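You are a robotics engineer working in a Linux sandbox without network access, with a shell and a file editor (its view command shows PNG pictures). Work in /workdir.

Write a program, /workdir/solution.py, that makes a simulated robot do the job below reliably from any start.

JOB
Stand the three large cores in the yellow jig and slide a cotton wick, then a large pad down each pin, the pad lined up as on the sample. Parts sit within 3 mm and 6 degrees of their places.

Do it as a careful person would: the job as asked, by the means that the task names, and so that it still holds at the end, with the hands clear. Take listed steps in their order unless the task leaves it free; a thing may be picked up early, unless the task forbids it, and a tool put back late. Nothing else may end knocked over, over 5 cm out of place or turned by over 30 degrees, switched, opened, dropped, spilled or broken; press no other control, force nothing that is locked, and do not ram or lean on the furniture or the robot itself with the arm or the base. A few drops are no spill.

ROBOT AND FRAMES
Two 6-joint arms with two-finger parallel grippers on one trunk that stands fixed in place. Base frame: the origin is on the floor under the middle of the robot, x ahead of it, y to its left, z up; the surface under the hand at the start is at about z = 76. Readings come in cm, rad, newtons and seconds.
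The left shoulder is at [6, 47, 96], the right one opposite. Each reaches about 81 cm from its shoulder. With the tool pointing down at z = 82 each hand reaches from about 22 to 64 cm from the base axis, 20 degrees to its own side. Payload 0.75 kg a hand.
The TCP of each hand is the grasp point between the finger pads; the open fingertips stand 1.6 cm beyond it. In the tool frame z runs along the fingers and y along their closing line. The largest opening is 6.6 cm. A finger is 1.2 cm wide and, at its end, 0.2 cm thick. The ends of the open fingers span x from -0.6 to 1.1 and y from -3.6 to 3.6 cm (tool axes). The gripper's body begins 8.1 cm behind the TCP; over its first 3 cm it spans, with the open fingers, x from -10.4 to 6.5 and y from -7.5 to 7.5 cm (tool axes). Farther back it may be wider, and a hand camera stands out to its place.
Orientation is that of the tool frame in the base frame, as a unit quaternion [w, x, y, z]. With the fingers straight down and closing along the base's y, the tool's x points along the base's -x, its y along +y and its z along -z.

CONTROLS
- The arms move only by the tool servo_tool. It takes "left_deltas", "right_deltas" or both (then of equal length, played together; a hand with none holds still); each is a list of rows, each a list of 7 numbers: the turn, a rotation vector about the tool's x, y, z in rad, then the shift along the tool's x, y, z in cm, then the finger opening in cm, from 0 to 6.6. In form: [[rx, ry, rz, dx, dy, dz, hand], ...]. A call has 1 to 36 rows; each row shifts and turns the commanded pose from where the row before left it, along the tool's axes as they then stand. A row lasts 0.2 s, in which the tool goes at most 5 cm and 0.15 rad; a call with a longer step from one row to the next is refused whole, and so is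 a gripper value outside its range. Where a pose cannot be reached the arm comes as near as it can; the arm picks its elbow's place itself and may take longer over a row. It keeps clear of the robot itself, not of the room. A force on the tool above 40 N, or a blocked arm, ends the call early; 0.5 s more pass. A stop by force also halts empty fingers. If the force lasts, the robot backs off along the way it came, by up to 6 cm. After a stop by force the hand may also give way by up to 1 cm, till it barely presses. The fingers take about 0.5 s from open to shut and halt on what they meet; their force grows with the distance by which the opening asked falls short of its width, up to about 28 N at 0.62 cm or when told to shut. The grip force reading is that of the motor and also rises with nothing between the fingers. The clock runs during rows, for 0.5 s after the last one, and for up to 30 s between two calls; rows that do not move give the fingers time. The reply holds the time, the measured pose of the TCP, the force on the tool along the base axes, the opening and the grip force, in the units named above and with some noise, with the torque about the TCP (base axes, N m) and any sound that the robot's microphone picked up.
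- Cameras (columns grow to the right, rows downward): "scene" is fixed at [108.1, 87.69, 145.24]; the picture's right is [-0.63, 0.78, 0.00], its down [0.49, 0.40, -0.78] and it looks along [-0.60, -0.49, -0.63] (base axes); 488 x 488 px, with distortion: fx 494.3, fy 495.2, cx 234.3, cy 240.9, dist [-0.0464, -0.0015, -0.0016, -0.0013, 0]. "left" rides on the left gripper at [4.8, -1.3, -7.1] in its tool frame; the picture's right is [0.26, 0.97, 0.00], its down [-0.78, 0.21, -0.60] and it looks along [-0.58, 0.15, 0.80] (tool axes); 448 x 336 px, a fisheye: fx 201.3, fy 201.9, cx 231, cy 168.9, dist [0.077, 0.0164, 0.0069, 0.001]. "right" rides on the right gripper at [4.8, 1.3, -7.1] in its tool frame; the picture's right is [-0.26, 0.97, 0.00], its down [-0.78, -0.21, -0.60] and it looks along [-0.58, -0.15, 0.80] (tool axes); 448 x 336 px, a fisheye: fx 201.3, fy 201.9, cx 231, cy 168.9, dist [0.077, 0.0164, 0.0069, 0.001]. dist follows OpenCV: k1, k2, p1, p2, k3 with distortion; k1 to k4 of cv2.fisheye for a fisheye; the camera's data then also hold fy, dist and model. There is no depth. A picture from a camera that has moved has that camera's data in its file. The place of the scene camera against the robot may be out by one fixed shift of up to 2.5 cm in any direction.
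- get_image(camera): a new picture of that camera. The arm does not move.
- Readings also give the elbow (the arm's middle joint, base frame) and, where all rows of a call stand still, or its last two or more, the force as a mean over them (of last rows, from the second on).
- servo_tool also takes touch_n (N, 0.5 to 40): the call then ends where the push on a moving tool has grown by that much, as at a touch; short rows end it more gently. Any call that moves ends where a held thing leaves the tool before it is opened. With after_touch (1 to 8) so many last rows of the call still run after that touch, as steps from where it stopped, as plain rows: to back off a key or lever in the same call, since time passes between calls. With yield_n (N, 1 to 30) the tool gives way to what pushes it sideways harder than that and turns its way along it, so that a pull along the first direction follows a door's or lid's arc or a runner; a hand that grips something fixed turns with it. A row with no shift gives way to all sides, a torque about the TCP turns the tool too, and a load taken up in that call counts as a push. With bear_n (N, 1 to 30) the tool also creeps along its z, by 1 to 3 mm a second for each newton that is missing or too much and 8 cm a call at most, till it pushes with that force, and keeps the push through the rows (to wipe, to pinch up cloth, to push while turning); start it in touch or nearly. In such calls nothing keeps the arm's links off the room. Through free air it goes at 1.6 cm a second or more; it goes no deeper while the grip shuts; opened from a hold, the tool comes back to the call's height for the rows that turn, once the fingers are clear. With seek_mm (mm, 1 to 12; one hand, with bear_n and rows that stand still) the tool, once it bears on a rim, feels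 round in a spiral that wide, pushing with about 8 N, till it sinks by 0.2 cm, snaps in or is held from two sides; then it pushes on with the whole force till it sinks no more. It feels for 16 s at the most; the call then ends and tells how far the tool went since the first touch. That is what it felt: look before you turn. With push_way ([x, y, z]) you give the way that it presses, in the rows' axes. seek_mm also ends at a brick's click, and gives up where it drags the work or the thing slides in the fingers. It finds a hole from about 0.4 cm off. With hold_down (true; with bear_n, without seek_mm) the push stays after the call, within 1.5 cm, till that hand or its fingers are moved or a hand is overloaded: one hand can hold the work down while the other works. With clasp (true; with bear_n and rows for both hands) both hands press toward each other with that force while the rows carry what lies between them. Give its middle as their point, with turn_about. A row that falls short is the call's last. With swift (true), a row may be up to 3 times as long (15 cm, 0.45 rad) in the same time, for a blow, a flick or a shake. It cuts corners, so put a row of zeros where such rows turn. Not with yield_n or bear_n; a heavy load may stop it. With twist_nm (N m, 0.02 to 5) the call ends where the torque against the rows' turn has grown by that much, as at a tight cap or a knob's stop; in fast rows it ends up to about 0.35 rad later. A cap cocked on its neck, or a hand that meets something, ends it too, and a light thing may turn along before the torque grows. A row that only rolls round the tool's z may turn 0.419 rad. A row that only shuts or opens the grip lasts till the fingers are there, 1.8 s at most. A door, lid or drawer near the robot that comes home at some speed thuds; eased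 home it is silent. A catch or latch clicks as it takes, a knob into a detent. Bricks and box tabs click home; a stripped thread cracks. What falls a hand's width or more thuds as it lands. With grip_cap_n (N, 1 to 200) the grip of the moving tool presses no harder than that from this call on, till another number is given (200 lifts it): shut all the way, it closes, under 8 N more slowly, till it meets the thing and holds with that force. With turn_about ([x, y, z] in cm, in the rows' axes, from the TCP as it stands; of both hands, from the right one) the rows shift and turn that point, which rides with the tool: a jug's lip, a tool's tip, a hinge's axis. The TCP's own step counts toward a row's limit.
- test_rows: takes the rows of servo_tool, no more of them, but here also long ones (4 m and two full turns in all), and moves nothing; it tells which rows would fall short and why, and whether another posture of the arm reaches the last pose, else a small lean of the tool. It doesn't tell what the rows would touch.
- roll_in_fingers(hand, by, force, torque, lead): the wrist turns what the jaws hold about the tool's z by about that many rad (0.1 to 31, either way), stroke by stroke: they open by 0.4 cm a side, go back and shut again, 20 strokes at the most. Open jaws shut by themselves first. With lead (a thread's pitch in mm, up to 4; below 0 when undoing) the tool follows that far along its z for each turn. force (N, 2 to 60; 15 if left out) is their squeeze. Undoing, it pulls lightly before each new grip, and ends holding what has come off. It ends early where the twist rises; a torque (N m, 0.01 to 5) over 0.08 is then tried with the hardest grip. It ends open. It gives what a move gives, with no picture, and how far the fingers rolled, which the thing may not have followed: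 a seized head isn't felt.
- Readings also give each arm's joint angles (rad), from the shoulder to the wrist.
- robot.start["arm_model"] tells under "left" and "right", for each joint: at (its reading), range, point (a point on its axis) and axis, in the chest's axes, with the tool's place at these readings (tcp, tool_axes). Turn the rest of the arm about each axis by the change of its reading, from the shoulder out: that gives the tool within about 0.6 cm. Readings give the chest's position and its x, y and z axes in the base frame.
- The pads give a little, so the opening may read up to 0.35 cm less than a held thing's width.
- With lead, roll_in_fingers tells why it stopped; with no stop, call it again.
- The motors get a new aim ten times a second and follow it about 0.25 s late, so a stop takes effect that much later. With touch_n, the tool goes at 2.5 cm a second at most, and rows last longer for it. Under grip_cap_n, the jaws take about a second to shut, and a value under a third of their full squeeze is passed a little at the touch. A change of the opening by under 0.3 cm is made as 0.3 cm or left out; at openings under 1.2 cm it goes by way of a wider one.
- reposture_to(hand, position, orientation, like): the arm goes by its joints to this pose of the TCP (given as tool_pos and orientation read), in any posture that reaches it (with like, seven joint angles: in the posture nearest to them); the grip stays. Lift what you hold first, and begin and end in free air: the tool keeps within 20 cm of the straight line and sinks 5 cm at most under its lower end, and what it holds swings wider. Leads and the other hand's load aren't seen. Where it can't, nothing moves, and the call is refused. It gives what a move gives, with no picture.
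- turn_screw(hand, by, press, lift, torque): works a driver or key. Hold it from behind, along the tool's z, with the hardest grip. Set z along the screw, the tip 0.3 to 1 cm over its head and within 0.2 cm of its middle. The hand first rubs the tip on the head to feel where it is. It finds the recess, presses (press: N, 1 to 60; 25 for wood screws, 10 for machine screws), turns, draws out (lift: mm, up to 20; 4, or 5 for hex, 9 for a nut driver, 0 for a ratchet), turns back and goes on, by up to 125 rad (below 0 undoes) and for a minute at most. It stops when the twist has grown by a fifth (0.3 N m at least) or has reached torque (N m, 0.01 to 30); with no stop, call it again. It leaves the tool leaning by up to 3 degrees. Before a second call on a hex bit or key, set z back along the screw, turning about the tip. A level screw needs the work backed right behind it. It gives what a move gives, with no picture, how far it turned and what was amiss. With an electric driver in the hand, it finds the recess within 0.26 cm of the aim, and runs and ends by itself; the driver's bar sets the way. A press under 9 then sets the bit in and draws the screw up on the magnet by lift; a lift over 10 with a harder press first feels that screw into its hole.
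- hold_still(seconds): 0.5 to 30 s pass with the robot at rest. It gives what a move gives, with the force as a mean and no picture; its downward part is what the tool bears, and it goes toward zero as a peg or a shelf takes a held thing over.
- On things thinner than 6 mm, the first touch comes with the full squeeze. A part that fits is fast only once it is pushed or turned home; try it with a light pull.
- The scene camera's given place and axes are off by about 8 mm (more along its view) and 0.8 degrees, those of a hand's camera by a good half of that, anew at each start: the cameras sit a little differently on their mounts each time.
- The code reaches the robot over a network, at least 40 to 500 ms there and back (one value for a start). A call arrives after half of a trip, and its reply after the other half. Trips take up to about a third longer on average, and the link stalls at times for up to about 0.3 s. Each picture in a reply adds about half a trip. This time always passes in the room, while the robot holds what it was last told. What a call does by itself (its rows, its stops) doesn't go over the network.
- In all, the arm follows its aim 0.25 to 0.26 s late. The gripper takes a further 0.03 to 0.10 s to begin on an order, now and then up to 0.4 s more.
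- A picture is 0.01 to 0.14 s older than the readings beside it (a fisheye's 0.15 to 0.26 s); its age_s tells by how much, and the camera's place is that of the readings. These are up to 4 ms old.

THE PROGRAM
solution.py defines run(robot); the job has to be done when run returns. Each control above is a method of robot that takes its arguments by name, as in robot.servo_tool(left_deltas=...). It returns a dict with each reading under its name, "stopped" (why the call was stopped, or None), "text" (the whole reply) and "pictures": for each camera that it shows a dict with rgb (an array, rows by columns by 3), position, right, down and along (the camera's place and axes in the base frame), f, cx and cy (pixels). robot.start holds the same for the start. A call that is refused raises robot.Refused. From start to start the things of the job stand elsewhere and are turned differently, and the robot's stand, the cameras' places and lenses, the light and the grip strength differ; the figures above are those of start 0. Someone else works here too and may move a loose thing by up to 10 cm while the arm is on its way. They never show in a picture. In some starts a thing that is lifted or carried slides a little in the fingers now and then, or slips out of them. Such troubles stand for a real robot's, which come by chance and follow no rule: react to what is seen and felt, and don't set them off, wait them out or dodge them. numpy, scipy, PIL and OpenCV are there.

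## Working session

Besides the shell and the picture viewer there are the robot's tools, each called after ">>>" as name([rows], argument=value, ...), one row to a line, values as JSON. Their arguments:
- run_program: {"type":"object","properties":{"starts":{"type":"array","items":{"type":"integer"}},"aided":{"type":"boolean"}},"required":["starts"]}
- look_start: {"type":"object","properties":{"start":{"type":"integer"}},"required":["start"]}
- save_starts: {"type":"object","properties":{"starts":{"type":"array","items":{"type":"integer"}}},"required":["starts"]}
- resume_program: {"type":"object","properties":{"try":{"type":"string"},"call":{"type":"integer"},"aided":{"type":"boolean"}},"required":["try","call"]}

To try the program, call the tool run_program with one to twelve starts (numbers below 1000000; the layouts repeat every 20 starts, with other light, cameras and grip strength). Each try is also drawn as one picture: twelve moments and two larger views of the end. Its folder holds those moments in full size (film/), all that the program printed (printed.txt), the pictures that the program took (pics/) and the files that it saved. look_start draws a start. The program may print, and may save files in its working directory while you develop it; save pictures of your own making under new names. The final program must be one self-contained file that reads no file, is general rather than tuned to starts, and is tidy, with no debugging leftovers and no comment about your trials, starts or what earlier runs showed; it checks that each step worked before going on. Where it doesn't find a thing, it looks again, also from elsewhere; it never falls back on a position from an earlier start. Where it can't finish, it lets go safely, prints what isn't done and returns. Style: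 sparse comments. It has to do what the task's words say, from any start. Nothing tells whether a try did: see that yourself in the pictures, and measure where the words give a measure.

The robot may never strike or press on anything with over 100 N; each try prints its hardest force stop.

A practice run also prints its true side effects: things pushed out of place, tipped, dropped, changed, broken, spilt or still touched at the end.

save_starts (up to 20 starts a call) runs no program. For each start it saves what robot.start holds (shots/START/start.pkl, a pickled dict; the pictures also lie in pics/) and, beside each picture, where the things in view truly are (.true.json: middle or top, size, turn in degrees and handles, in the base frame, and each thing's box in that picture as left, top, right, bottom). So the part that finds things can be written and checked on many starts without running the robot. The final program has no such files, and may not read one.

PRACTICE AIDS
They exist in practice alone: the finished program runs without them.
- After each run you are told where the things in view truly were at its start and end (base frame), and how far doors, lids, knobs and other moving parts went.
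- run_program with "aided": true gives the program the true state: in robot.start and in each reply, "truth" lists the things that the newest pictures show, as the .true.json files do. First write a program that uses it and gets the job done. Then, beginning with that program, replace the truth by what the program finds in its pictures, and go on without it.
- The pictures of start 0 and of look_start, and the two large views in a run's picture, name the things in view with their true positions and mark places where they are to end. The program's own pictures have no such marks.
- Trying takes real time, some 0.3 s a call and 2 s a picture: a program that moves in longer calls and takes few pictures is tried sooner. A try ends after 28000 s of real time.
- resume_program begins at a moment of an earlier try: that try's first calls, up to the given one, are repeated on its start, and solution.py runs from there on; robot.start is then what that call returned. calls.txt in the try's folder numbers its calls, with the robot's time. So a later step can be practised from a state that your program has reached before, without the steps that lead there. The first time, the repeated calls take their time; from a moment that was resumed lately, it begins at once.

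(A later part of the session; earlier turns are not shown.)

```bash
cd /workdir; sed -n 620,1150p solution.py
```

```text
        T = forward(self.side, dense)
        d = unstep(inv(T[:-1]) @ T[1:])
        time = np.r_[0, np.cumsum(np.max([norm(d[:, :3], axis=1) / 3.6, norm(d[:, 3:], axis=1) / 0.12,
                                          np.abs(np.diff(dense, axis=0)).max(1) / 0.13], 0) + 1e-6)]
        count = int(time[-1]) + 4
        speed = np.minimum(1, np.minimum(np.arange(count) + 1, count - np.arange(count) - 0.5) / 3)
        at = np.cumsum(speed) / speed.sum() * time[-1]
        self.follow(np.column_stack([np.interp(at, time, joint) for joint in dense.T]))

    def straight(self, T, pace=0.6):
        """The postures on a straight way to a pose, about so many cm apart, or None."""
        d = unstep(inv(self.tool) @ T)
        count = int(max(norm(d[:3]) / pace, norm(d[3:]) / 0.06)) + 1
        path = self.joints(between(self.tool, T, np.arange(1, count + 1) / count))
        if leeway(path).min() > -0.1 and np.abs(np.diff(np.vstack([self.q, path]), axis=0)).max() < 0.4:
            return path
        return None

    def glide(self, T, pace=0.6, learn=True):
        path = self.straight(T, pace)
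        if path is None:
            raise Trouble(f"the {self.name} arm cannot go straight to its aim")
        self.follow(path, learn)

    def towards(self, T, pace=0.7, learn=True):
        """Goes as far towards a pose as the arm can follow."""
        for share in (1, 0.75, 0.5, 0.25):
            path = self.straight(between(self.tool, T, share), pace)
            if path is not None:
                return self.follow(path, learn)

    def withdraw(self, shift):
        self.towards(pose(shift) @ self.tool)

    def sinking(self):
        """The shoulder's turn, and the tool's shift, for each cm that the shoulder alone lowers it."""
        shift = linearise(lambda q: self.tool_at(q)[:, :3, 3], self.q)[1][:, 1]
        return SHOULDER / -shift[2], shift / -shift[2]

    def dip(self, T, lead):
        """Goes a short way down, for the first cm by the shoulder alone, which strays least."""
        start = self.q + np.outer(np.arange(1, 4) / 3 * lead, self.sinking()[0])
        rest = self.joints(between(self.tool_at(start[-1]), T, np.arange(1, 4) / 3))
        self.follow(np.vstack([start, start[-1:], rest]), learn=False)

    def settle(self, T, within=0.1, point=np.eye(4), tries=6):
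        """Brings a point of the tool to where T puts it, with as few joints as will do."""
        goal, weight = T @ point, np.array([1, 1, 0.4, 3, 3, 3])

        def misses(q):
            here = self.tool_at(q) @ point
            return weight * np.hstack([here[:, :3, 3] - goal[:3, 3], unstep(inv(goal) @ here)[:, 3:]])

        for _ in range(tries):
            r, J = linearise(misses, self.q)
            if not within < norm(r) < 2:
                return norm(r) <= within
            options = []
            for used in itertools.product((0, 1), repeat=6):
                A = J * used
                d = -np.linalg.solve(A.T @ A + 4 * np.eye(6), A.T @ r)
                options.append((norm(r + A @ d) ** 2 + 4 * d @ d + 0.0007 * sum(used), list(d)))
            d = np.array(min(options)[1])
            count = int(np.abs(d).max() / 0.012) + 1
            self.follow(self.q + d * np.arange(1, count + 1)[:, None] / count)
        return norm(misses(self.q[None])) < within

    def grip(self, opening, **limits):
        self.opening = opening
        self.send([self.drive.aim] * 3, **limits)

    def is_holding(self):
        return self.width > 0.2 and self.pinch > FIRM

    def picture(self):
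        picture = self.robot.get_image(camera=self.name)["pictures"][self.name]
        view = View(picture, self.tool @ self.mount)
        view.q, view.width, view.whole = self.q, self.width, view.free
        self.mask_fingers(view)
        return view

    def mask_fingers(self, view):
        view.T, view.free = self.tool_at(view.q) @ self.mount, view.whole
        for s in (-1, 1):
            view.hide(apply(self.tool_at(view.q), finger_hull(s, view.width)))

    def find_fingers(self, views):
        """Works out how the camera sits from where it sees the fingers at several openings."""
        pairs = [(view.at(MOUNTS[self.side]), finger_outline(view.width)) for view in views]
        for (view, _), original in zip(pairs, views):
            view.free = original.whole
        fit = search(pairs, np.eye(4), spread([0.4] * 3, [0.008] * 3))
        self.mount = inv(fit.T) @ MOUNTS[self.side]
        return fit

    def calibrate(self, view):
        """Improves the arm's model from where the jig and the rack show in a picture, if they do."""
        view.T = self.tool_at(view.q) @ self.mount
        J = linearise(lambda x: unstep(view.T @ inv(self.tool_at(view.q, x) @ self.mount)), self.x)[1]
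        fit = search([(view, station_outline)], np.eye(4), J @ self.covariance @ J.T + VIEW_NOISE)
        if fit.count < 50 or fit.support < 0.65:
            return False
        rows = np.linalg.qr(fit.rows, mode="r")[:6]
        rows = inv(np.linalg.cholesky(0.5 * np.eye(6) + rows[:, :6] @ VIEW_NOISE @ rows[:, :6].T)) @ rows
        self.sightings.append((view.q, inv(fit.T) @ view.T, rows))
        q, seen, rows = (np.array(column) for column in zip(*self.sightings))

        def misses(x):
            d = unstep(seen @ inv(self.tool_at(q, x[:, None]) @ self.mount))
            return (np.einsum("nij,knj->kni", rows[..., :6], d) + rows[..., 6]).reshape(len(x), -1)

        for _ in range(4):
            r, J = linearise(misses, self.x)
            w = np.repeat(1 / (1 + (r.reshape(-1, 6) ** 2).sum(1) / 40), 6)
            self.covariance = inv(J.T @ (J * w[:, None]) + inv(ARM_PRIOR))
            self.x = self.x - self.covariance @ (J.T @ (w * r) + inv(ARM_PRIOR) @ self.x)
        return True


# ---------------------------------------------------------------- parts

FLIP_Z, FLIP_X = turn(Z, np.array([0, np.pi])), turn(X, np.array([0, np.pi]))


def leaning(frame, depth, angles):
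    """Tool poses that close along a frame's x and lean from its z, with the camera below or above."""
    tools = frame @ turn(X, -np.array(angles) * DEG) @ pose(R=np.column_stack([Y, X, -Z]))
    return (tools[:, None] @ FLIP_Z @ pose((-0.3, 0, -depth))).reshape(-1, 4, 4)


class Grip:
    """Ways to hold a part across one width, in sets of a given merit."""

    def __init__(self, width, *sets):
        self.width, self.opening = width, width + 1.3
        self.holds = np.vstack([holds for _, holds in sets])
        self.merit = np.hstack([np.full(len(holds), merit) for merit, holds in sets])


def across(width, height):
    """A grip from above on the long sides of an oval part, the more upright the better."""
    frame = pose(height * Z) @ turn(Z, 90 * DEG)
    return Grip(width, *((0.7 - 0.004 * angle, leaning(frame, 1.1, [angle])) for angle in range(0, 61, 10)))


class Kind:
    """A sort of part, with its z along the pin or the bore.

    The first grip is for fitting it, the one numbered `righting` for putting it right; any may
    shift it out of a tight spot. Its origin lies `seat` above the table or the core's flange when
    it is home, and `foot` above its own lower end, which has to pass the pocket's mouth or the
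    pin's tip at the height `mouth`. At home it may be turned by `swing` degrees.
    """

    def __init__(self, name, outline, blocks, same, grips, righting, rests, forces, seat, foot, mouth, swing):
        self.name, self.outline, self.blocks, self.same = name, outline, blocks, same.reshape(-1, 4, 4)
        self.grips, self.righting, self.rests, self.forces = grips, grips[righting], np.array(rests), forces
        self.seat, self.foot, self.stroke, self.swing = seat, foot, mouth + foot - seat, swing
        self.in_sight = 21 + 11 * blocks[0][1][0]  # How far off it can still be made out.
        self.spheres = np.vstack([grid(*(np.linspace(c - h, c + h, int(h * 1.5) + 2)
                                         for c, h in zip(*block)), [0]) for block in blocks])


CORE = Kind("core", core_outline, same=FLIP_Z, forces=[25], seat=5.25, foot=4.7, mouth=2.95, swing=4.5, righting=2,
            blocks=[((0, 0, -2.3), (1.95, 0.9, 2.3)), ((0, 0, -0.2), (2.2, 1.2, 0.2)),
                    ((0, 0, 2.3), (0.2, 0.2, 2.3))],
            grips=[Grip(4.4, (1, leaning(pose(-0.2 * Z), 0.9, range(30, 141, 5)))),
                   Grip(3.8, (0.7, leaning(pose(-3.2 * Z), 1.0, range(50, 141, 10)))),
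                   across(2.45, -0.2),
                   Grip(4.7, *((0.4, leaning(pose((x, 0, -2.35)) @ turn(X, -90 * DEG) @ turn(Z, 90 * DEG),
                                             1.1, range(-30, 31, 10))) for x in (-1.25, 1.25)))],
            rests=[*(pose(1.25 * Z) @ turn(X, 85 * DEG) @ FLIP_Z), pose(4.7 * Z)])
WICK = Kind("wick", wick_outline, forces=[3, 8], seat=1.8, foot=1.2, mouth=PIN_TIP, swing=91, righting=0,
            same=turn(Z, np.arange(0, 360, 20) * DEG)[:, None] @ FLIP_X,
            blocks=[((0, 0, 0), (0.4, 0.4, 1.2))],
            grips=[Grip(0.8, (1, leaning(pose(0.4 * Z), 1.1, (25, 32))[::2]),
                        (0.5, leaning(pose((0, 0.05, 0.2)), 1.45, (55, 62, 70, 85))),
                        (0.45, leaning(pose((0, 0.22, 0.2)), 1.45, (36, 45)))),
                   Grip(2.4, (0.6, leaning(turn(Y, 90 * DEG), 1.45, (0, 10))),
                        (0.5, leaning(turn(Y, 90 * DEG) @ pose(0.22 * Y), 1.45, (0, 10))))],
            rests=[pose(0.4 * Z) @ turn(X, 90 * DEG), pose(1.2 * Z)])
PAD = Kind("pad", pad_outline, forces=[12], seat=1.72, foot=1.7, mouth=PIN_TIP, swing=2.5, righting=2,
           same=FLIP_Z[:, None] @ FLIP_X, blocks=[((0, 0, 0), (2.2, 1.25, 1.7))],
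           grips=[Grip(4.4, (1, leaning(pose(0.1 * Z), 0.9, range(25, 91, 5)))),
                  Grip(3.4, (0.7, leaning(turn(X, 90 * DEG) @ turn(Z, 90 * DEG), 0.9, range(0, 51, 10)))),
                  across(2.5, 0)],
           rests=[pose(1.25 * Z) @ turn(X, 90 * DEG), pose(1.7 * Z),
                  *(pose(2.2 * Z) @ turn(Y, 90 * DEG) @ turn(Z, roll * DEG) for roll in (-16, 16))])
ORDER = (CORE, WICK, PAD)


class Part:
    def __init__(self, kind, T):
        self.kind, self.T, self.placed = kind, T, False

    def boxes(self, grow=0.0):
        return [box(centre, np.add(half, grow), self.T) for centre, half in self.kind.blocks]


def on_table(T, shift, swing):
    """The covariance of a part that is free to slide and turn on the table."""
    return free_in(pose(T[:3, 3]), T, shift, shift, 0.1, 0.035, 0.035, swing)


def colour_mask(view, kind):
    """Where a picture has the part's colours: black and amber for a core, white for the others."""
    low, high = view.rgb.min(2), view.rgb.max(2)
    table = np.median(high[view.free & (view.rgb[..., 1] > 1.4 * view.rgb[..., 0] + 8)])
    if kind is CORE:
        return (high < 0.55 * table) | (view.planes[..., YELLOW] > 0.12 * high + 6)
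    return (low > 0.75 * high) & (high > 0.8 * table)


def shows(view, kind, T):
    """Whether a picture has a part's place near enough, nearly whole, and in the part's colour."""
    eye = (inv(T) @ view.T)[:3, 3]
    centre, half = kind.blocks[0]
    heart = view.project(apply(T, centre + grid(*[(-0.5, 0, 0.5)] * 3) * half))
    return (norm(eye) < kind.in_sight and colour_mask(view, kind)[view.pixel(heart)].mean() > 0.6
            and view.sees(apply(T, kind.outline(eye)[:, :3])).mean() > 0.6)


def likely_spots(kind, views, taken):
    """The places where a part may lie, the most telling first."""
    size, cell = (5 if kind is WICK else 11), 0.25
    share, seen = 0, 0
    for view in views:
        mask = colour_mask(view, kind).astype(np.float32)
        flat, free, points = plan_view(view, mask, 1.3 * kind.rests[0][2, 3], (1, 6), (21.5, 39), cell)
        eye = view.T[:3, 3] - points
        far = norm(eye, axis=-1)
        free &= far < kind.in_sight
        free[free] = ~blocked(points[free], view.T[:3, 3], taken)
        weight = free * eye[..., 2] ** 3 / far**5
        share, seen = share + flat * weight, seen + weight
    bare = distance(points.reshape(-1, 3), taken).reshape(share.shape) > 0.3
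    share = bare * share / (seen + 1e-5)
    blob = cv2.blur(share, (size, size)) - cv2.blur(share, (3 * size, 3 * size))
    for _ in range(30 if kind is WICK else 16):
        at = np.unravel_index(blob.argmax(), blob.shape)
        if blob[at] < 0.15:
            break
        blob[norm(points - points[at], axis=-1) < 0.28 * size] = 0
        yield points[at] * (1, 1, 0)
    if kind is WICK:
        yield from RACK + grid((-0.6, 0.6), np.arange(-4.2, 4.3, 1.2), [0.6])


def find_parts(kind, views, taken, wanted):
    """Up to so many loose parts of a kind, away from the boxes that are taken."""
    found = []
    for spot in likely_spots(kind, views, taken):
        fits, found = found + identify(kind, views, spot, taken), []
        for merit, T in sorted(fits, key=lambda fit: -fit[0]):
            if all(norm((T - other)[:3, 3]) > (1.2 if kind is WICK else 2.7) for _, other in found):
                found.append((merit, T))
        if sum(merit > 0.85 for merit, _ in found) >= wanted:
            break
    return found[:wanted]


def best_views(views, spot):
    """The few pictures that show a place best."""
    around = spot * (1, 1, 0) + grid((-2, 0, 2), (-2, 0, 2), [max(spot[2], 1.5)])
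    views = [view for view in views if view.free[view.pixel(view.project(around))].mean() > 0.7]
    return sorted(views, key=lambda view: norm(view.T[:3, 3] - spot) ** 2 / view.T[2, 3])[:3]


def identify(kind, views, spot, taken):
    """Tries a part in each way it can rest near a spot; gives the merit and pose of those that fit."""
    views = best_views(views, spot)
    if not views:
        return []
    shifts = np.arange(-5, 5.1) * (0.15 if kind is WICK else 0.3)
    shifts = pose(spot + grid(shifts, shifts, [0])[np.roll(np.arange(121), -60)])
    middle = pose((0, 0, 2.4 if kind is CORE else 0))
    results = []
    for number, rest in enumerate(kind.rests):
        tried, odds = [], 0.08 if number else 0
        for yaw in np.arange(0, 360 if kind is CORE else 180, 12) * DEG:
            poses = shifts @ turn(Z, yaw) @ pose((rest @ middle)[:3, 3] * (1, 1, 0)) @ rest
            merit = sum(view.match(kind.outline((inv(poses[0]) @ view.T)[:3, 3])[::2], poses) for view in views)
            tried.append((merit.max() / len(views), poses[merit.argmax()]))
        merit, T = max(tried, key=lambda entry: entry[0])
        if merit > 0.25:
            fit = Fit([(view, kind.outline) for view in views], T, on_table(T, 0.4, 0.15), (4, 3, 3, 2, 2))
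            apart = (gaps(fit.T, kind.spheres, taken).min() > -0.6 * kind.rests[0][2, 3]
                     and distance(fit.T[None, :3, 3], taken).min() > 0)
            clear = fit.support - odds > (0.66 if kind is CORE else 0.72)
            if apart and clear and any(shows(view, kind, fit.T) for view in views):
                results.append((fit.support - odds, fit.T))
    return results


# ---------------------------------------------------------------- moving about

PARKED = np.array([0.15, -0.3, 1.9, 0, 1.45, 0])
Move = collections.namedtuple("Move", "hand part grip hold goal stopover")


def weakest(a, b):
    return np.minimum(a, b) + 0.1 * (a + b)


def likest(part, goal):
    """Of the like ways for a part to sit at a goal, the one nearest to how it is turned now."""
    ways = goal @ part.kind.same
    return ways[(ways[:, :3, :3] * part.T[:3, :3]).sum((1, 2)).argmax()]


def pick_path(T):
    return np.stack([T, T @ pose(-3 * Z), T @ pose(-7 * Z), pose(3.5 * Z) @ T], -3)


def place_path(T, height):
    return np.stack([T, pose(height / 2 * Z) @ T, pose((height + 1) * Z) @ T, T @ pose(-4 * Z)], -3)


class Bench:
    """The two hands, the parts, and the ways between them."""

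    def __init__(self, robot):
        self.hands = [Hand(robot, "left"), Hand(robot, "right")]
        self.parts, self.held, self.in_hand = [], None, None
        self.setbacks, self.random, self.searching = 0, np.random.default_rng(0), False

    def part_boxes(self, *without):
        return [b for part in self.parts if part not in (*without, self.held) for b in part.boxes()]

    def obstacles(self, hand, *without):
        unseen = [box((0, 0, -47), (200, 200, 50))] if self.searching else []
        return FIXTURES + CLUTTER + unseen + [hand.platform()] + self.part_boxes(*without)

    def body(self, hand):
        spheres = gripper_spheres(hand.side, hand.width if self.held else max(hand.opening, hand.width))
        if self.held is None:
            return spheres
        load = self.held.kind.spheres.copy()
        load[:, :3] = apply(self.in_hand, load[:, :3])
        return np.vstack([spheres, load])

    @staticmethod
    def is_parked(hand):
        return np.abs(hand.q - PARKED).max() < 0.15

    def route(self, hand, q):
        """Postures that lead to another, drawn back or raised as far as is needed; None if there are none."""
        spheres, boxes = self.body(hand), self.obstacles(hand)
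        ends = gaps(hand.tool_at(np.array([hand.q, q])), spheres, boxes).min(-1)
        back = hand.straight(hand.tool @ pose(-5 * Z))
        lifts = sorted(itertools.product((0, 0.06, 0.14, 0.27, 0.45), repeat=2), key=sum)
        starts = [hand.q] if back is None else [hand.q, back[-1]]
        for room, folded, start, lift in itertools.product((2, 0.6), (False, True), starts, lifts):
            knots = [hand.q, start, *(p - up * SHOULDER for p, up in zip((start, q), lift)), q]
            if folded:
                knots.insert(3, np.r_[(start[0] + q[0]) / 2, -0.1, 1.4, 0, 1.2, (start[5] + q[5]) / 2])
            path = hand.tool_at(np.vstack([np.linspace(a, b, int(np.abs(b - a).max() / 0.04) + 2)
                                           for a, b in zip(knots, knots[1:])]))
            away = norm(path[:, None, :3, 3] - path[[0, -1], :3, 3], axis=-1)
            needed = np.minimum((ends - 0.3 + 0.1 * room * away).min(1), room)
            if all(np.all(gaps(path[k::4], spheres, boxes).min(-1) > needed[k::4]) for k in (2, 0, 1, 3)):
                return knots[1:]
        return None

    def travel(self, hand, q):
        """Takes a hand to a posture, with the other one out of the way."""
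        for other in self.hands:
            if other is not hand and q is not PARKED and not self.is_parked(other):
                self.travel(other, PARKED)
        knots = self.route(hand, q) if leeway(q) > -0.1 else None
        if knots is None:
            raise Trouble(f"there is no free way for the {hand.name} arm")
        hand.sweep(*knots)

    def viewpoint(self, hand, target, span, steep=(55, 70, 85), headings=range(0, 360, 20), near=None):
        """The handiest posture that shows a point beside the fingers from so far off, or None."""
        heading, slope, roll = grid(headings, steep, range(0, 360, 20)).T * DEG
        tools = (pose(target) @ turn(Z, heading) @ turn(Y, np.pi / 2 + slope) @ turn(Z, roll)
                 @ pose(-span * Z) @ turn(X, -0.38) @ inv(hand.mount))
        q = hand.joints(tools)
        room = leeway(q)
        cost = norm((q - (hand.q if near is None else near)) * (2, 2, 2, 1, 1, 0.6), axis=1)
        order = [i for i in np.argsort(cost - 3 * np.minimum(room, 0.3)) if room[i] > 0.03]
        spheres, boxes = self.body(hand), self.obstacles(hand)
        return next((q[i] for i in order if gaps(tools[i], spheres, boxes).min() > 2.5), None)

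    def look(self, hand, target, span, **how):
        q = self.viewpoint(hand, target, span, **how)
        if q is None or self.route(hand, q) is None:
            return None
        self.travel(hand, q)
        return hand.picture()

    def find_jig(self, hand):
        """Looks about until the jig shows, and sets a hand's base by it; gives that picture."""
        for x, y in ((0, 0), (-6, -10), (-6, 10), (6, 0), (6, 14), (6, -14), (-12, 0)):
            view = self.look(hand, (x, y, 0), 30, steep=(65, 80))
            jig = view and spot_jig(view)
            if jig is not None:
                trial = copy.copy(hand)
                trial.base, trial.sightings = inv(jig) @ hand.base, []
                if trial.calibrate(view):
                    hand.base = trial.base
                    return view
        raise Trouble("the jig was not found")

    def get_bearings(self, hand):
        """Calibrates a hand against the jig; gives the pictures that this took."""
        views, s = [self.find_jig(hand)], -hand.side
        tour = [((-5, 0, 0), 22, 50, 0, 3.5, 0), ((0, 0, 0), 19, 45, -60, 5, 0),
                ((-9, 14 * s, 0), 28, 80, -20, WIDE, 0), ((-2, 22 * s, 0), 28, 85, -60, WIDE, -2.6),
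                ((-6, 4 * s, 0), 22, 85, 0, WIDE, -2.6)]
        for target, span, slope, heading, hand.opening, roll in tour:
            view = self.look(hand, target, span, steep=(slope - 8, slope), near=np.r_[hand.q[:5], roll],
                             headings=s * heading + np.array([-20, 0, 20]))
            views += [view] if view else []
            if len(views) == 4 and view and hand.find_fingers(views).support < 0.5:
                raise Trouble(f"the {hand.name} camera does not show the fingers")
        for view in views:
            hand.mask_fingers(view)
            hand.calibrate(view)
        if len(hand.sightings) < 3:
            raise Trouble(f"the {hand.name} camera does not show the jig well enough")
        for view in views:
            hand.mask_fingers(view)
        return views

    # ------------------------------------------------------------ choosing grips

    def ease(self, hand, paths, opening, boxes=None):
        """How comfortably a hand can go through each of these short paths; -inf where it cannot."""
        q = hand.joints(paths)
        room = leeway(q).min(-1)
        able = (room > 0) & (np.abs(q - q[..., :1, :]).max((-1, -2)) < 1)
        ease = np.where(able, np.minimum(room / 0.35, 1), -np.inf)
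        if boxes is not None and able.any():
            spheres = gripper_spheres(hand.side, opening)
            gap = gaps(paths[able], spheres, boxes).min(1)
            tips = spheres[:, 2] > -2
            spare = np.minimum(gap[:, tips].min(1) / 0.3, gap[:, ~tips].min(1) / 1.2)
            ease[able] = np.where(spare > 0, ease[able] * np.minimum(0.2 + spare, 1), -np.inf)
        return ease

    def vary(self, ease):
        """After setbacks in a row, chance has a say, so that what failed is not just tried again."""
        return ease * self.random.uniform(1 - np.clip(0.25 * (self.setbacks - 1), 0, 0.7), 1, ease.shape)

    def pick_ease(self, hand, part, tools, grip, exact=True):
        boxes = self.obstacles(hand, part) if exact else None
        return self.vary(self.ease(hand, pick_path(tools), grip.opening, boxes))

    def place_ease(self, hand, part, tools, opening, height, exact=True):
        return self.ease(hand, place_path(tools, height), opening, self.obstacles(hand, part) if exact else None)

    def plan(self, parts, goals):
        """The best next move, if any: straight to a goal, or to a stopover on the table for a new grip."""
        kind = parts[0].kind
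        grip = kind.grips[0]
        holds = kind.same[:, None] @ grip.holds
        takes = np.array([[self.pick_ease(hand, part, part.T @ holds, grip) for part in parts]
                          for hand in self.hands])[:, :, None]
        puts = np.array([[self.place_ease(hand, parts[0], goal @ holds, grip.opening, kind.stroke).max(0)
                          for goal in goals] for hand in self.hands]) * grip.merit
        direct = weakest(takes, puts[:, None, :, None])
        h, p, g, side, k = np.unravel_index(direct.argmax(), direct.shape)
        best = (direct.max(), Move(self.hands[h], parts[p], grip, holds[side, k], g, None))
        if best[0] < 0.5:
            g = puts.max((0, 2)).argmax()
            for part in sorted(parts, key=lambda part: norm(part.T[:3, 3] - goals[g][:3, 3])):
                ease, move = self.plan_stopover(part, self.ways_to_take(part), puts[:, g])
                if 0.6 * ease > best[0]:
                    best = (0.6 * ease, move)
                if ease > 0.5:
                    break
        return best[1] if best[0] > 0 else None

    def plan_adjustment(self, part, goal, number):
        """The handiest way to take hold of a part that is in its pocket or on its pin already."""
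        grip = part.kind.righting
        holds = (part.kind.same[:, None] @ grip.holds).reshape(-1, 4, 4)
        ease = np.array([self.pick_ease(hand, part, part.T @ holds, grip)
                         * (0.2 + self.pick_ease(hand, part, likest(part, goal) @ holds, grip).clip(0))
                         for hand in self.hands])
        h, k = np.unravel_index((ease * np.tile(grip.merit, len(part.kind.same))).argmax(), ease.shape)
        if ease[h, k] < 0:
            raise Trouble(f"a {part.kind.name} cannot be taken hold of to put it right")
        return Move(self.hands[h], part, grip, holds[k], number, None)

    def ways_to_take(self, part):
        """For each hand and grip, some of the holds that can be had, and their ease."""
        ways = []
        for hand, grip in itertools.product(self.hands, part.kind.grips):
            holds = part.kind.same[:, None] @ grip.holds
            ease = (self.pick_ease(hand, part, part.T @ holds, grip) * grip.merit).ravel()
            able = np.flatnonzero(ease > 0)
            able = able[::len(able) // 12 + 1]
            if len(able):
                ways.append((hand, grip, holds.reshape(-1, 4, 4)[able], ease[able]))
        return ways

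    def free_places(self, part):
        """Poses on the bare table for a part, resting the way it does now if that is steady."""
        kind = part.kind
        rests = (kind.rests[:2, None] @ kind.same).reshape(-1, 4, 4)
        rests = rests[np.unique(rests[:, 2, :3].round(2) + 0, axis=0, return_index=True)[1]]
        likeness = rests[:, 2, :3] @ part.T[2, :3]
        rests = rests[[likeness.argmax()] if likeness.max() > 0.7 else slice(None)]
        x, y, yaw = grid(np.arange(-16, 4, 3), np.arange(-27, 36, 3), np.arange(0, 360, 20) * DEG).T
        places = ((pose(np.column_stack([x, y, 0 * x])) @ turn(Z, yaw))[:, None] @ rests).reshape(-1, 4, 4)
        spheres = kind.spheres[::3]
        room = gaps(places, spheres, FIXTURES[1:] + CLUTTER + self.part_boxes(part)).min(1)
        edge = (apply(places, spheres[:, :3])[..., :2] - (-19, -31)).min((1, 2))
        return places[(room > 2) & (edge > 0)]

    def plan_stopover(self, part, ways, puts):
        """The best place to lay a part down, so that a hand can take it in a hold that puts allows."""
        main, places = part.kind.grips[0], self.free_places(part)
        if not ways or not len(places):
            return -np.inf, None
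        moves = [(hand, part, grip, hold) for hand, grip, holds, _ in ways for hold in holds]

        def rate(places, exact):
            there = np.hstack([self.place_ease(hand, part, places[:, None] @ holds, grip.opening, 2, exact)
                               .clip(None, ease) for hand, grip, holds, ease in ways])
            again = places[:, None, None] @ part.kind.same[:, None]
            onward = [np.minimum(self.pick_ease(hand, part, again @ main.holds[put > 0], main, exact), put[put > 0])
                      .max((1, 2), initial=-np.inf) for hand, put in zip(self.hands, puts)]
            carry = norm(places[:, :3, 3] - part.T[:3, 3], axis=1)
            return weakest(there.max(1), np.max(onward, 0)) - 0.003 * carry, there.argmax(1)

        places = places[::len(places) * len(part.kind.same) // 20000 + 1]
```

```bash
cd /workdir; sed -n 1150,1750p solution.py
```

```text
        places = places[::len(places) * len(part.kind.same) // 20000 + 1]
        rough = np.hstack([rate(some, False)[0] for some in np.array_split(places, len(places) // 50 + 1)])
        order = [i for i in np.argsort(-rough) if rough[i] > 0]
        best = (-np.inf, None)
        for first in range(0, min(len(order), 300), 10):
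            some = places[order[first:first + 10]]
            ease, way = rate(some, True)
            k = ease.argmax()
            if ease[k] > best[0]:
                best = (ease[k], Move(*moves[way[k]], None, some[k]))
            if best[0] > 0.8 * rough[order[first]]:
                break
        return best


# ---------------------------------------------------------------- the job

SCREENS = [FIXTURES[1], box(SAMPLE + 5 * Z, (1.2, 2.2, 3.5))]
SEATS = [pose((0, y, CORE.seat)) @ turn(Z, 90 * DEG) for y in POCKETS]
ON_PEGS = pose(PEGS + 1.8 * Z)
PINCH = pose((0.3, 0, 1))
ROLL = spread(0, 0, 0, 0, 0, 0.1)  # An oval part may roll as the fingers shut on it.
SEATED = spread(0.12, 0.12, 0.25, 0.03, 0.03, 0.12)
NARROW = 5.2  # The widest opening that has room between two stacks.
MAX_STEPS, MAX_SETBACKS = 50, 8


def misfit(T, goal):
    """How far a part is from its goal: sideways and upward in cm, in tilt and turn in degrees."""
    d = inv(goal) @ T
    swing = np.arctan2(d[1, 0], d[0, 0]) / DEG
    return norm(d[:2, 3]), (T - goal)[2, 3], np.arccos(min(abs(d[2, 2]), 1)) / DEG, abs((swing + 90) % 180 - 90)


def is_home(kind, T, goal, slack=1.0):
    return np.all(np.less(misfit(T, goal), slack * np.array([0.35, 0.3, 6, kind.swing])))


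def is_entered(kind, T, goal):
    """Whether a part is in its pocket or on its pin, home or not."""
    return np.all(np.less(misfit(T, goal), (0.7, kind.stroke, 20, 91)))


def home(index, kind):
    return SEATS[index] if kind is CORE else SEATS[index] @ pose(kind.seat * Z)


def perches(kind, goal):
    """Where a part may have come to rest: at its goal, turned about its pin, or on top of the wick."""
    if kind is not PAD:
        return [goal]
    return [pose(up * Z) @ goal @ turn(Z, yaw * DEG) for up in (0, 2.9) for yaw in (0, 30, -30, 60, -60, 90)]


class Job(Bench):
    def __init__(self, robot):
        super().__init__(robot)
        self.stacks = [[] for _ in POCKETS]
        self.move, self.gripped, self.glimpses, self.lost_at = None, None, [], RACK

    def waiting(self, kind):
        """The stacks that need a part of this kind next."""
        return [index for index, stack in enumerate(self.stacks) if len(stack) == ORDER.index(kind)]

    def loose(self, kind):
        return [part for part in self.parts if part.kind is kind and not part.placed]

    def missing(self, kind):
        return len(POCKETS) - sum(part.kind is kind for part in self.parts)

    # ------------------------------------------------------------ seeing

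    def screened(self, view, part=None):
        """A view without what the other parts and the fixtures hide."""
        boxes = self.part_boxes(part) + (SCREENS if part else SCREENS[1:])
        return view.behind(boxes + view.screens)

    def locate(self, part, views, T, covariance, method=search):
        fit = method([(self.screened(view, part), part.kind.outline) for view in views], T, covariance)
        return fit

    def look_closely(self, hand, point):
        """Pictures of a point from two sides."""
        hand.opening = WIDE
        views = [self.look(hand, point, 14, steep=(30, 45), headings=side * np.arange(15, 90, 15)) for side in (-1, 1)]
        return [view for view in views if view]

    def look_down(self, hand, point):
        """A picture from well above a point, which shows how a pad is turned, by either hand."""
        for hand in sorted(self.hands, key=lambda other: other is not hand):
            hand.opening = WIDE
            view = self.look(hand, point, 15, steep=(58, 70))
            if view:
                return [view]
        return []

    def shows_at(self, hand, part, views, places, covariance, least=0.57):
        """Whether a part is at one of these places; looks again from elsewhere if need be."""
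        for again in (False, True):
            views = self.look_closely(hand, places[0][:3, 3]) if again else views
            fits = []
            for place in places if views else []:
                fits.append(self.locate(part, views, place, covariance))
                if fits[-1].support > 0.75:
                    break
            best = max(fits, key=lambda fit: fit.support, default=None)
            if best and best.support > (least if again else least + 0.11):
                part.T = best.T
                return True
        return False

    def confirm(self, hand, part, views, places, covariance):
        if not self.shows_at(hand, part, views, places, covariance):
            self.lose(part, "is not where it was put")

    def survey(self, views):
        """Checks the parts on the table against these pictures and adds those that are missing."""
        for part in self.loose(CORE) + self.loose(PAD):
            near = best_views(views, part.T[:3, 3])
            if near and part.T[2, 3] < 3:
                fit = self.locate(part, near, part.T, on_table(part.T, 0.3, 0.1), Fit)
                part.T = fit.T
                if fit.count > 25 and fit.support < 0.6:
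                    self.parts.remove(part)
        for peg in ON_PEGS:
            wick, near = Part(WICK, peg), best_views(views, peg[:3, 3])
            if near and self.missing(WICK) and np.all(distance(peg[None, :3, 3], self.part_boxes()) > 0.5):
                if self.locate(wick, near, peg, on_table(peg, 0.1, 0.01), Fit).support > 0.5:
                    self.parts.append(wick)
        screens = [b for part in self.parts if part.placed for b in part.boxes()] + SCREENS
        for kind in (CORE, PAD, WICK):
            if self.missing(kind):
                taken = FIXTURES[1:] + self.part_boxes() + (CLUTTER if kind is WICK else [])
                found = find_parts(kind, [view.behind(screens) for view in views], taken, self.missing(kind))
                self.parts += [Part(kind, T) for _, T in found]

    def check_others(self, view, part):
        """Notices in passing when a part that lay nearby has gone."""
        for other in self.loose(CORE) + self.loose(PAD):
            if other is not part and norm((other.T - view.T)[:3, 3]) < 28:
                fit = self.locate(other, [view], other.T, on_table(other.T, 0.3, 0.1), Fit)
                if fit.count > 40 and fit.support < 0.35:
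                    self.lose(other, "has been moved")

    def check_label(self, core, view, doubt, support):
        """Makes sure of which side a core shows: its label tells best how it is turned."""
        if unit((inv(core.T) @ view.T)[:3, 3])[1] < -0.5:
            fit = self.locate(core, [view], core.T @ FLIP_Z[1], doubt)
            if fit.support > support - 0.08:
                core.T = fit.T
                raise Trouble("a core lies the other way up")

    def search_stacks(self, within):
        """Looks whether a part that was lost is in a pocket or on a pin after all."""
        for kind in ORDER:
            for index in self.waiting(kind):
                part = Part(kind, home(index, kind))
                if (self.move and self.missing(kind) and norm(part.T[:2, 3] - self.lost_at[:2]) < within
                        and not any(is_entered(kind, other.T, part.T) for other in self.loose(kind))):
                    hand = self.move.hand
                    views = self.look_down(hand, part.T[:3, 3]) if kind is PAD else []
                    if self.shows_at(hand, part, views, perches(kind, part.T), 2 * SEATED, 0.66):
                        self.parts.append(part)

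    def hunt(self):
        """Looks for missing parts where one was lost, then all over the table, then more closely."""
        rounds = [(4, 19, self.lost_at[:2] + grid((-4, 4), (-5, 5))), (0, 27, grid((-11, 8), (-22, -5, 12, 28))),
                  (np.inf, 16, grid((-15, -5, 7), range(-26, 35, 12)))]
        for within, span, spots in rounds[::-1] if self.setbacks > 3 else rounds:
            self.search_stacks(within)
            self.searching = any(self.missing(kind) for kind in ORDER)
            if not self.searching:
                return
            views = []
            for hand in sorted(self.hands, key=Bench.is_parked):
                hand.opening = WIDE
                views += [self.look(hand, (x, y, 0), span, steep=(60, 75, 88))
                          for x, y in spots if (y < 0) == (hand.side > 0)]
            self.searching = False
            if any(views):
                self.survey([view for view in views if view])

    def glimpse(self, hand, view):
        """A picture in the tool's frame, and the held part's outline as the fingers squeeze it."""
        kind = self.held.kind
        ratio = min(hand.width / self.move.grip.width, 1) if kind is PAD else 1
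        return view.at(hand.mount), squashed(kind.outline, self.in_hand[1, :3], ratio)

    def find_in_hand(self, glimpse):
        """Where the held part has slid to, and the doubt allowed for that; it seldom tips as well."""
        doubts = [free_in(PINCH, self.in_hand, 0.45, 0.04, 0.45, 0.02, tip, 0.02) + ROLL for tip in (0.025, 0.12)]
        slid, tipped = (search([glimpse], self.in_hand, doubt) for doubt in doubts)
        return (tipped, doubts[1]) if tipped.support > slid.support + 0.1 else (slid, doubts[0])

    def still_holds(self, hand):
        """Goes by the grip; as foam may leave no trace in its force, a pad is looked for as well."""
        if hand.is_holding() or self.held.kind is not PAD:
            return hand.is_holding()
        fit = self.find_in_hand(self.glimpse(hand, hand.picture()))[0]
        return fit.support > 0.6

    def track(self, hand):
        """Takes a picture, and follows how the held part sits in the fingers, where it may slide."""
        if not self.still_holds(hand):
            raise Trouble(f"the {self.held.kind.name} has left the fingers")
        view = hand.picture()
        glimpse = self.glimpse(hand, view)
        T, doubt = self.gripped
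        if self.glimpses:
            fit = Fit([glimpse], self.in_hand, free_in(PINCH, T, [0.04] * 3, [0.02] * 3), (2, 2))
        else:
            fit = search([glimpse], T, doubt)
        if fit.support < 0.72:
            slid, loose = self.find_in_hand(glimpse)
            if slid.support > max(0.62, fit.support + 0.2):
                T, doubt = self.gripped = self.in_hand, loose
                fit, self.in_hand, self.glimpses = slid, slid.T, []
        if fit.support > 0.5:
            self.glimpses = self.glimpses[-2:] + [glimpse]
            self.in_hand = Fit(self.glimpses, T, doubt, (2, 2), start=fit.T).T
        return view.behind(Part(self.held.kind, hand.tool @ self.in_hand).boxes(0.1))

    # ------------------------------------------------------------ taking and laying down

    def lose(self, part, why):
        self.parts.remove(part)
        self.lost_at = part.T[:3, 3]
        raise Trouble(f"a {part.kind.name} {why}")

    def approach(self, hand, part, grip, hold):
        """Brings the open fingers round a part, looking at it on the way."""
        start, views = part.T, []
        doubt = on_table(start, *((0.25, 0.1) if part.kind is WICK else (0.5, 0.12)))
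        if any(is_entered(part.kind, start, home(index, part.kind)) for index in self.waiting(part.kind)):
            doubt = 2 * SEATED
        hand.opening = grip.opening
        self.travel(hand, hand.joints(start @ hold @ pose(-7 * Z)))
        for back in (3, 0):
            views.append(hand.picture())
            fit = self.locate(part, views, start, doubt)
            if fit.support < 0.58 and not back:
                views = views[-1:]
                fit = self.locate(part, views, start, doubt)
            if fit.support < 0.55:
                self.lose(part, "is not where it was")
            part.T = fit.T
            if back and part.kind is CORE:
                self.check_label(part, views[0], doubt, fit.support)
            if back and not self.setbacks:
                self.check_others(views[0], part)
            if misfit(part.T, start)[0] > 0.6 and self.pick_ease(hand, part, (part.T @ hold)[None], grip) < 0:
                raise Trouble(f"a {part.kind.name} has to be taken another way")
            hand.glide(part.T @ hold @ pose(-back * Z), 0.6 + 0.2 * back)
        hand.settle(part.T @ hold, 0.12)
        part.T = self.locate(part, views + [hand.picture()], part.T, doubt / 4, Fit).T

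    def clasp(self, hand, part, grip, hold, squeeze):
        """Shuts the fingers on a part; the foam pad is only squeezed by a share of its width."""
        T = inv(hand.tool) @ part.T
        width = grip.width * (1 - squeeze) if part.kind is PAD else grip.width
        for force in part.kind.forces:
            hand.grip(width if part.kind is PAD else 0, grip_cap_n=force)
        if not max(width - 0.45, 0.75 * width) < hand.width < grip.width + 0.3:
            raise Trouble(f"the fingers did not shut squarely on a {part.kind.name}")
        self.held, self.in_hand, self.glimpses = part, pose((inv(hold) - T)[1, 3] * Y) @ T, []
        self.gripped = self.in_hand, free_in(PINCH, self.in_hand, 0.07, 0.03, 0.07, 0.015, 0.025, 0.015) + ROLL

    def tool_for(self, T, height=0.0):
        return pose(height * Z) @ T @ inv(self.in_hand)

    def release(self, hand, opening):
        """Lets go and draws back; gives a picture from there."""
        self.held = None
        hand.grip(opening)
        hand.withdraw(-4 * hand.tool[:3, 2])
        return hand.picture()

    def over_table(self, hand, places):
        """The tool poses that rest the held part at these places, or just above if the fingers need that."""
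        tools, spheres = places @ inv(self.in_hand), gripper_spheres(hand.side, self.move.grip.opening)
        lowest = (apply(tools, spheres[:, :3])[..., 2] - spheres[:, 3]).min(-1)
        return pose(np.multiply.outer(np.clip(-lowest, 0, 0.8), Z)) @ tools

    def lay_down(self, hand, place):
        self.travel(hand, hand.joints(pose(2.5 * Z) @ self.over_table(hand, place)))
        self.track(hand)
        tool = self.over_table(hand, place)
        hand.towards(pose(0.7 * Z) @ tool)
        with contextlib.suppress(Trouble):
            hand.towards(pose(-0.1 * Z) @ tool, 0.3, learn=False)
        if (hand.tool - tool)[2, 3] > 1:
            raise Trouble(f"the {self.held.kind.name} cannot be brought down to the table")
        part, self.held.T = self.held, place
        self.confirm(hand, part, [self.release(hand, self.move.grip.opening)], [place], on_table(place, 0.4, 0.12))

    def put_aside(self, hand):
        """Lays the held part down at a handy free place."""
        places = self.free_places(self.held)
        places = places[::len(places) // 1000 + 1]
        tools = self.over_table(hand, places)
        ease = self.vary(self.place_ease(hand, self.held, tools, self.move.grip.opening, 2))
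        for k in np.argsort(0.01 * norm((tools - hand.tool)[:, :3, 3], axis=1) - ease)[:12]:
            if ease[k] > 0 and self.route(hand, hand.joints(pose(2.5 * Z) @ tools[k])):
                return self.lay_down(hand, places[k])
        raise Trouble(f"there is no place to lay the {self.held.kind.name} down")

    # ------------------------------------------------------------ fitting

    def facing(self, hand, goal):
        """Of the like ways for the held part to sit at a goal, the one that suits the arm best."""
        kind = self.held.kind
        # A pad that has rolled in the fingers may go on askew, and be turned afterwards.
        for askew in (0, 8, -8, 16, -16) if kind is PAD else (0,):
            ways = goal @ turn(Z, askew * DEG) @ kind.same
            ease = self.place_ease(hand, self.held, ways @ inv(self.in_hand), self.move.grip.width + 0.3, kind.stroke)
            if ease.max() > 0:
                return ways[ease.argmax()]
        raise Trouble(f"the {kind.name} cannot be fitted as it is held")

    def bring_up(self, hand, tool):
        """Carries the load to just short of the jig; at speed, a slip would throw it over and out of reach."""
        for short, up in grid((7, 5, 3.5), (0, 2.5)):
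            near = pose((-short, 0, up)) @ tool
            q = hand.joints(near)
            if (leeway(q) > 0 and np.abs(q - hand.joints(tool)).max() < 0.8
                    and gaps(near, self.body(hand), self.obstacles(hand)).min() > 1 and self.route(hand, q)):
                return self.travel(hand, q)

    def vantage(self, hand, view, over, side, outline, T):
        """A tool pose to one side of another, from where the hand and its load hide little of a thing."""
        across = over[:3, 1]
        ahead, aside = grid((0, 2.5, 4, -3), (0, 1, 2, 3)).T
        tools = pose(np.outer(ahead, np.cross(Z, across)) * np.sign(np.cross(Z, across) @ over[:3, 2])
                     + np.outer(side * aside, across)) @ over
        q = hand.joints(tools)
        able = (leeway(q) > 0.03) & (np.abs(q - q[0]).max(1) < 0.7)
        able &= gaps(tools, self.body(hand), self.obstacles(hand)).min(1) > 0.7
        merit = 0.12 * aside - 0.04 * np.abs(ahead)
        for k, tool in enumerate(tools):
            there = view.at(tool @ hand.mount).behind(Part(self.held.kind, tool @ self.in_hand).boxes(0.1))
            merit[k] += there.sees(apply(T, outline((inv(T) @ there.T)[:3, 3])[:, :3])).mean()
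        return tools[np.where(able, merit, -1).argmax()]

    def sight(self, hand, view, goal, core):
        """Looks at a pocket or a pin from both sides, and gives the goal as this hand sees it."""
        kind, views = self.held.kind, []
        thing = (core_outline, core.T) if core else (station_outline, np.eye(4))
        for side in (-1, 1):
            tool = self.vantage(hand, view, self.tool_for(goal, kind.stroke + 1.2), side, *thing)
            self.travel(hand, hand.joints(tool))
            views.append(self.track(hand))
        if core is None:
            fit = Fit([(self.screened(view), station_outline) for view in views], np.eye(4),
                      free_in(goal, np.eye(4), [0.15] * 3, [0.006] * 3), (4, 3, 2, 2))
            return fit.T @ goal
        fit = self.locate(core, views, core.T, spread([0.15] * 3, [0.015] * 3))
        return fit.T @ inv(core.T) @ goal if fit.support > 0.5 else goal

    def height_over(self, hand, goal):
        return (hand.tool @ self.in_hand - goal)[2, 3]

    def enter(self, hand, goal, core):
        """Gets the held part into its pocket or over its pin; gives the goal as last seen."""
        view = self.track(hand)
        kind, gap = self.held.kind, 0.4
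        nominal = self.facing(hand, goal)
        foot = pose(-kind.foot * np.sign(nominal[2, 2]) * Z)
        self.bring_up(hand, self.tool_for(nominal, kind.stroke + 1.2))
        for shift in (0, 0, 0.12, -0.12, 0.2, -0.2):
            goal = self.sight(hand, view, nominal, core)
            # The line of sight is the least certain direction, so later tries feel along it.
            aim = pose(shift * unit((goal - hand.tool @ hand.mount)[:3, 3] * (1, 1, 0))) @ goal
            hand.glide(self.tool_for(goal, kind.stroke + gap + 0.3), 0.7)
            for _ in range(2):
                before = self.in_hand
                over = pose(-gap * hand.sinking()[1]) @ self.tool_for(aim, kind.stroke)
                hand.settle(over, 0.07 if kind is WICK else 0.1, self.in_hand @ foot, tries=8)
                self.track(hand)
                if norm((before @ foot - self.in_hand @ foot)[:3, 3]) < 0.08:
                    break
            hand.dip(self.tool_for(aim, kind.stroke - 1.1), gap + 0.2)
            if kind is PAD:
                self.track(hand)
            beside = misfit(hand.tool @ self.in_hand @ foot, goal)[0]
            if self.height_over(hand, goal) < kind.stroke - 0.55 and beside < 0.6:
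                return goal
            hand.glide(pose(1.5 * Z) @ hand.tool, 0.5, learn=False)
        raise Trouble(f"the {kind.name} does not go in")

    def slide_home(self, hand, goal):
        """Lowers the held part to its seat in stages, easing it where it catches."""
        heights = [h for h in (2.4, 1.2) if h < self.height_over(hand, goal) - 0.4] + [-0.15]
        nudges = [0.15 * X, -0.15 * X, 0.15 * Y, -0.15 * Y]
        while heights:
            with contextlib.suppress(Trouble):
                hand.glide(self.tool_for(goal, heights[0]), 0.35, learn=False)
            if self.height_over(hand, goal) < heights[0] + 0.55:
                heights.pop(0)
            elif not nudges:
                return
            else:
                with contextlib.suppress(Trouble):
                    hand.glide(pose(nudges.pop()) @ self.tool_for(goal, heights[0] + 0.3), 0.3, learn=False)

    def fit(self, hand, part, index):
        """Carries the held part to a stack and slides it down."""
        core = None if part.kind is CORE else self.stacks[index][0]
        goal = self.enter(hand, home(index, part.kind), core)
        if part.kind is PAD:
            # A squeezed pad's bore is too narrow for the wick. Eased, it may slide down by itself.
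            hand.settle(self.tool_for(goal, 3.4), 0.15, self.in_hand, tries=3)
            for squeeze in (0.75, 0.4):
                hand.grip(self.move.grip.width - squeeze)
            if hand.pinch < FIRM / 2:
                return
        self.slide_home(hand, goal)

    def adjust(self, hand, part, index):
        """Turns and presses home a part that is in its pocket or on its pin already."""
        goal = likest(part, home(index, part.kind))
        if misfit(part.T, goal)[0] < 0.3:
            goal[:2, 3] = part.T[:2, 3]
        height = self.height_over(hand, goal)
        with contextlib.suppress(Trouble):
            hand.towards(self.tool_for(goal, height + 0.1), 0.35, learn=False)
            hand.settle(self.tool_for(goal, height + 0.1), 0.07, self.in_hand, tries=4)
        if height > 0.2:
            self.slide_home(hand, goal)

    def finish(self, hand, part, index):
        """Lets go of a fitted part and looks how it sits; tells whether it is home."""
        goal = home(index, part.kind)
        if part.kind is CORE and (hand.tool @ self.in_hand)[:3, 0] @ goal[:3, 0] < 0:
            goal = goal @ FLIP_Z[1]
        part.T = goal
        views = [self.release(hand, min(self.move.grip.opening, NARROW))]
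        if part.kind is PAD and unit((views[0].T - goal)[:3, 3])[2] < 0.8:
            views = self.look_down(hand, goal[:3, 3])
        self.confirm(hand, part, views, perches(part.kind, goal), SEATED)
        if not is_home(part.kind, part.T, goal, slack=min(1 + 0.15 * self.setbacks, 1.5)):
            return False
        self.stacks[index].append(part)
        part.T, part.placed, self.setbacks = goal, True, 0
        return True

    def move_one(self, kind):
        """Fits one more part of a kind, puts one right, or lays one down where it can be taken better."""
        indices, parts = self.waiting(kind), self.loose(kind)
        goals = [home(index, kind) for index in indices]
        amiss = [(part, goal, k) for part in parts for k, goal in enumerate(goals)
                 if is_entered(kind, part.T, goal)]
        move = self.plan_adjustment(*amiss[0]) if amiss else self.plan(parts, goals)
        if move is None:
            self.lose(parts[0], "lies where no way was found to take it")
        hand, part, grip, hold, k, stopover = self.move = move
        self.approach(hand, part, grip, hold)
        self.clasp(hand, part, grip, hold, squeeze=0.14 if amiss else 0.25)
        if amiss:
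            self.adjust(hand, part, indices[k])
        else:
            hand.glide(pose(3.5 * Z) @ hand.tool, 0.5)
            if stopover is not None:
                return self.lay_down(hand, stopover)
            self.fit(hand, part, indices[k])
        if not self.finish(hand, part, indices[k]) and amiss:
            raise Trouble(f"a {kind.name} does not sit right yet")

    # ------------------------------------------------------------ the course of the work

    def free_hand(self):
        """Lays down what is still held after a step has gone wrong, and draws the hand back."""
        hand, part, grip = self.move.hand, self.held, self.move.grip
        if part is not None and self.still_holds(hand):
            hand.withdraw(np.clip(12.5 - (hand.tool @ self.in_hand)[2, 3], 1, 6) * Z)
            self.put_aside(hand)
        elif hand.opening < grip.width + 0.5 or part is not None:
            if part is not None:
                self.parts.remove(part)
                self.lost_at = hand.tool[:3, 3]
            self.held = None
            hand.grip(grip.opening)
            hand.withdraw(-4 * hand.tool[:3, 2])

    def inspect(self):
        """Looks over the finished stacks; a pad that is amiss is taken off the list of those done."""
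        for index, stack in enumerate(self.stacks):
            hand, pad, goal = self.move.hand, stack.pop(), home(index, PAD)
            pad.placed = False
            self.confirm(hand, pad, self.look_down(hand, goal[:3, 3]), perches(PAD, goal), SEATED)
            if not is_home(PAD, pad.T, goal, slack=1.6):
                raise Trouble("a pad has shifted on its pin")
            stack.append(pad)
            pad.placed = True

    def begin(self):
        left, right = self.hands
        views = self.get_bearings(left)
        right.base = left.base
        self.survey(views + self.get_bearings(right))

    def work(self):
        """Goes on until every stack is seen to be right; tells whether it got there."""
        self.begin()
        for _ in range(MAX_STEPS):
            try:
                if self.move:
                    self.free_hand()
                self.hunt()
                if all(len(stack) == len(ORDER) for stack in self.stacks):
                    self.inspect()
                    return True
                kind = next(kind for kind in ORDER if self.waiting(kind))
                if not self.loose(kind):
                    raise Trouble(f"a {kind.name} cannot be found")
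                self.move_one(kind)
            except Trouble as trouble:
                print(f"Setback: {trouble}.")
                self.setbacks += 1
                if self.setbacks > MAX_SETBACKS:
                    break
        return False

    def stand_down(self):
        """Lets go of whatever is held, as low as it can be brought, and parks both hands."""
        if self.held is not None:
            with contextlib.suppress(Trouble):
                self.free_hand()
        if self.held is not None:
            hand, self.held = self.move.hand, None
            aim = hand.drive.aim
            hand.send([pose(-hand.tool[2, 3] * Z) @ aim], touch_n=12)
            hand.grip(self.move.grip.opening)
        for hand in sorted(self.hands, key=Bench.is_parked):
            with contextlib.suppress(Trouble):
                if self.route(hand, PARKED) is None:
                    hand.withdraw(-6 * hand.tool[:3, 2])
                self.travel(hand, PARKED)


def run(robot):
    job, done = Job(robot), False
    try:
        done = job.work()
    except (Trouble, np.linalg.LinAlgError) as trouble:
        print(f"Stopping: {trouble}.")
    job.stand_down()
    if done:
        print("Done: each of the three cores stands in the jig with its wick and its pad.")
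        return
    print("The job is not finished.")
    for number, stack in enumerate(job.stacks, 1):
        if len(stack) < len(ORDER):
            print(f"Pocket {number} from the right lacks its " + ", ".join(k.name for k in ORDER[len(stack):]) + ".")
```

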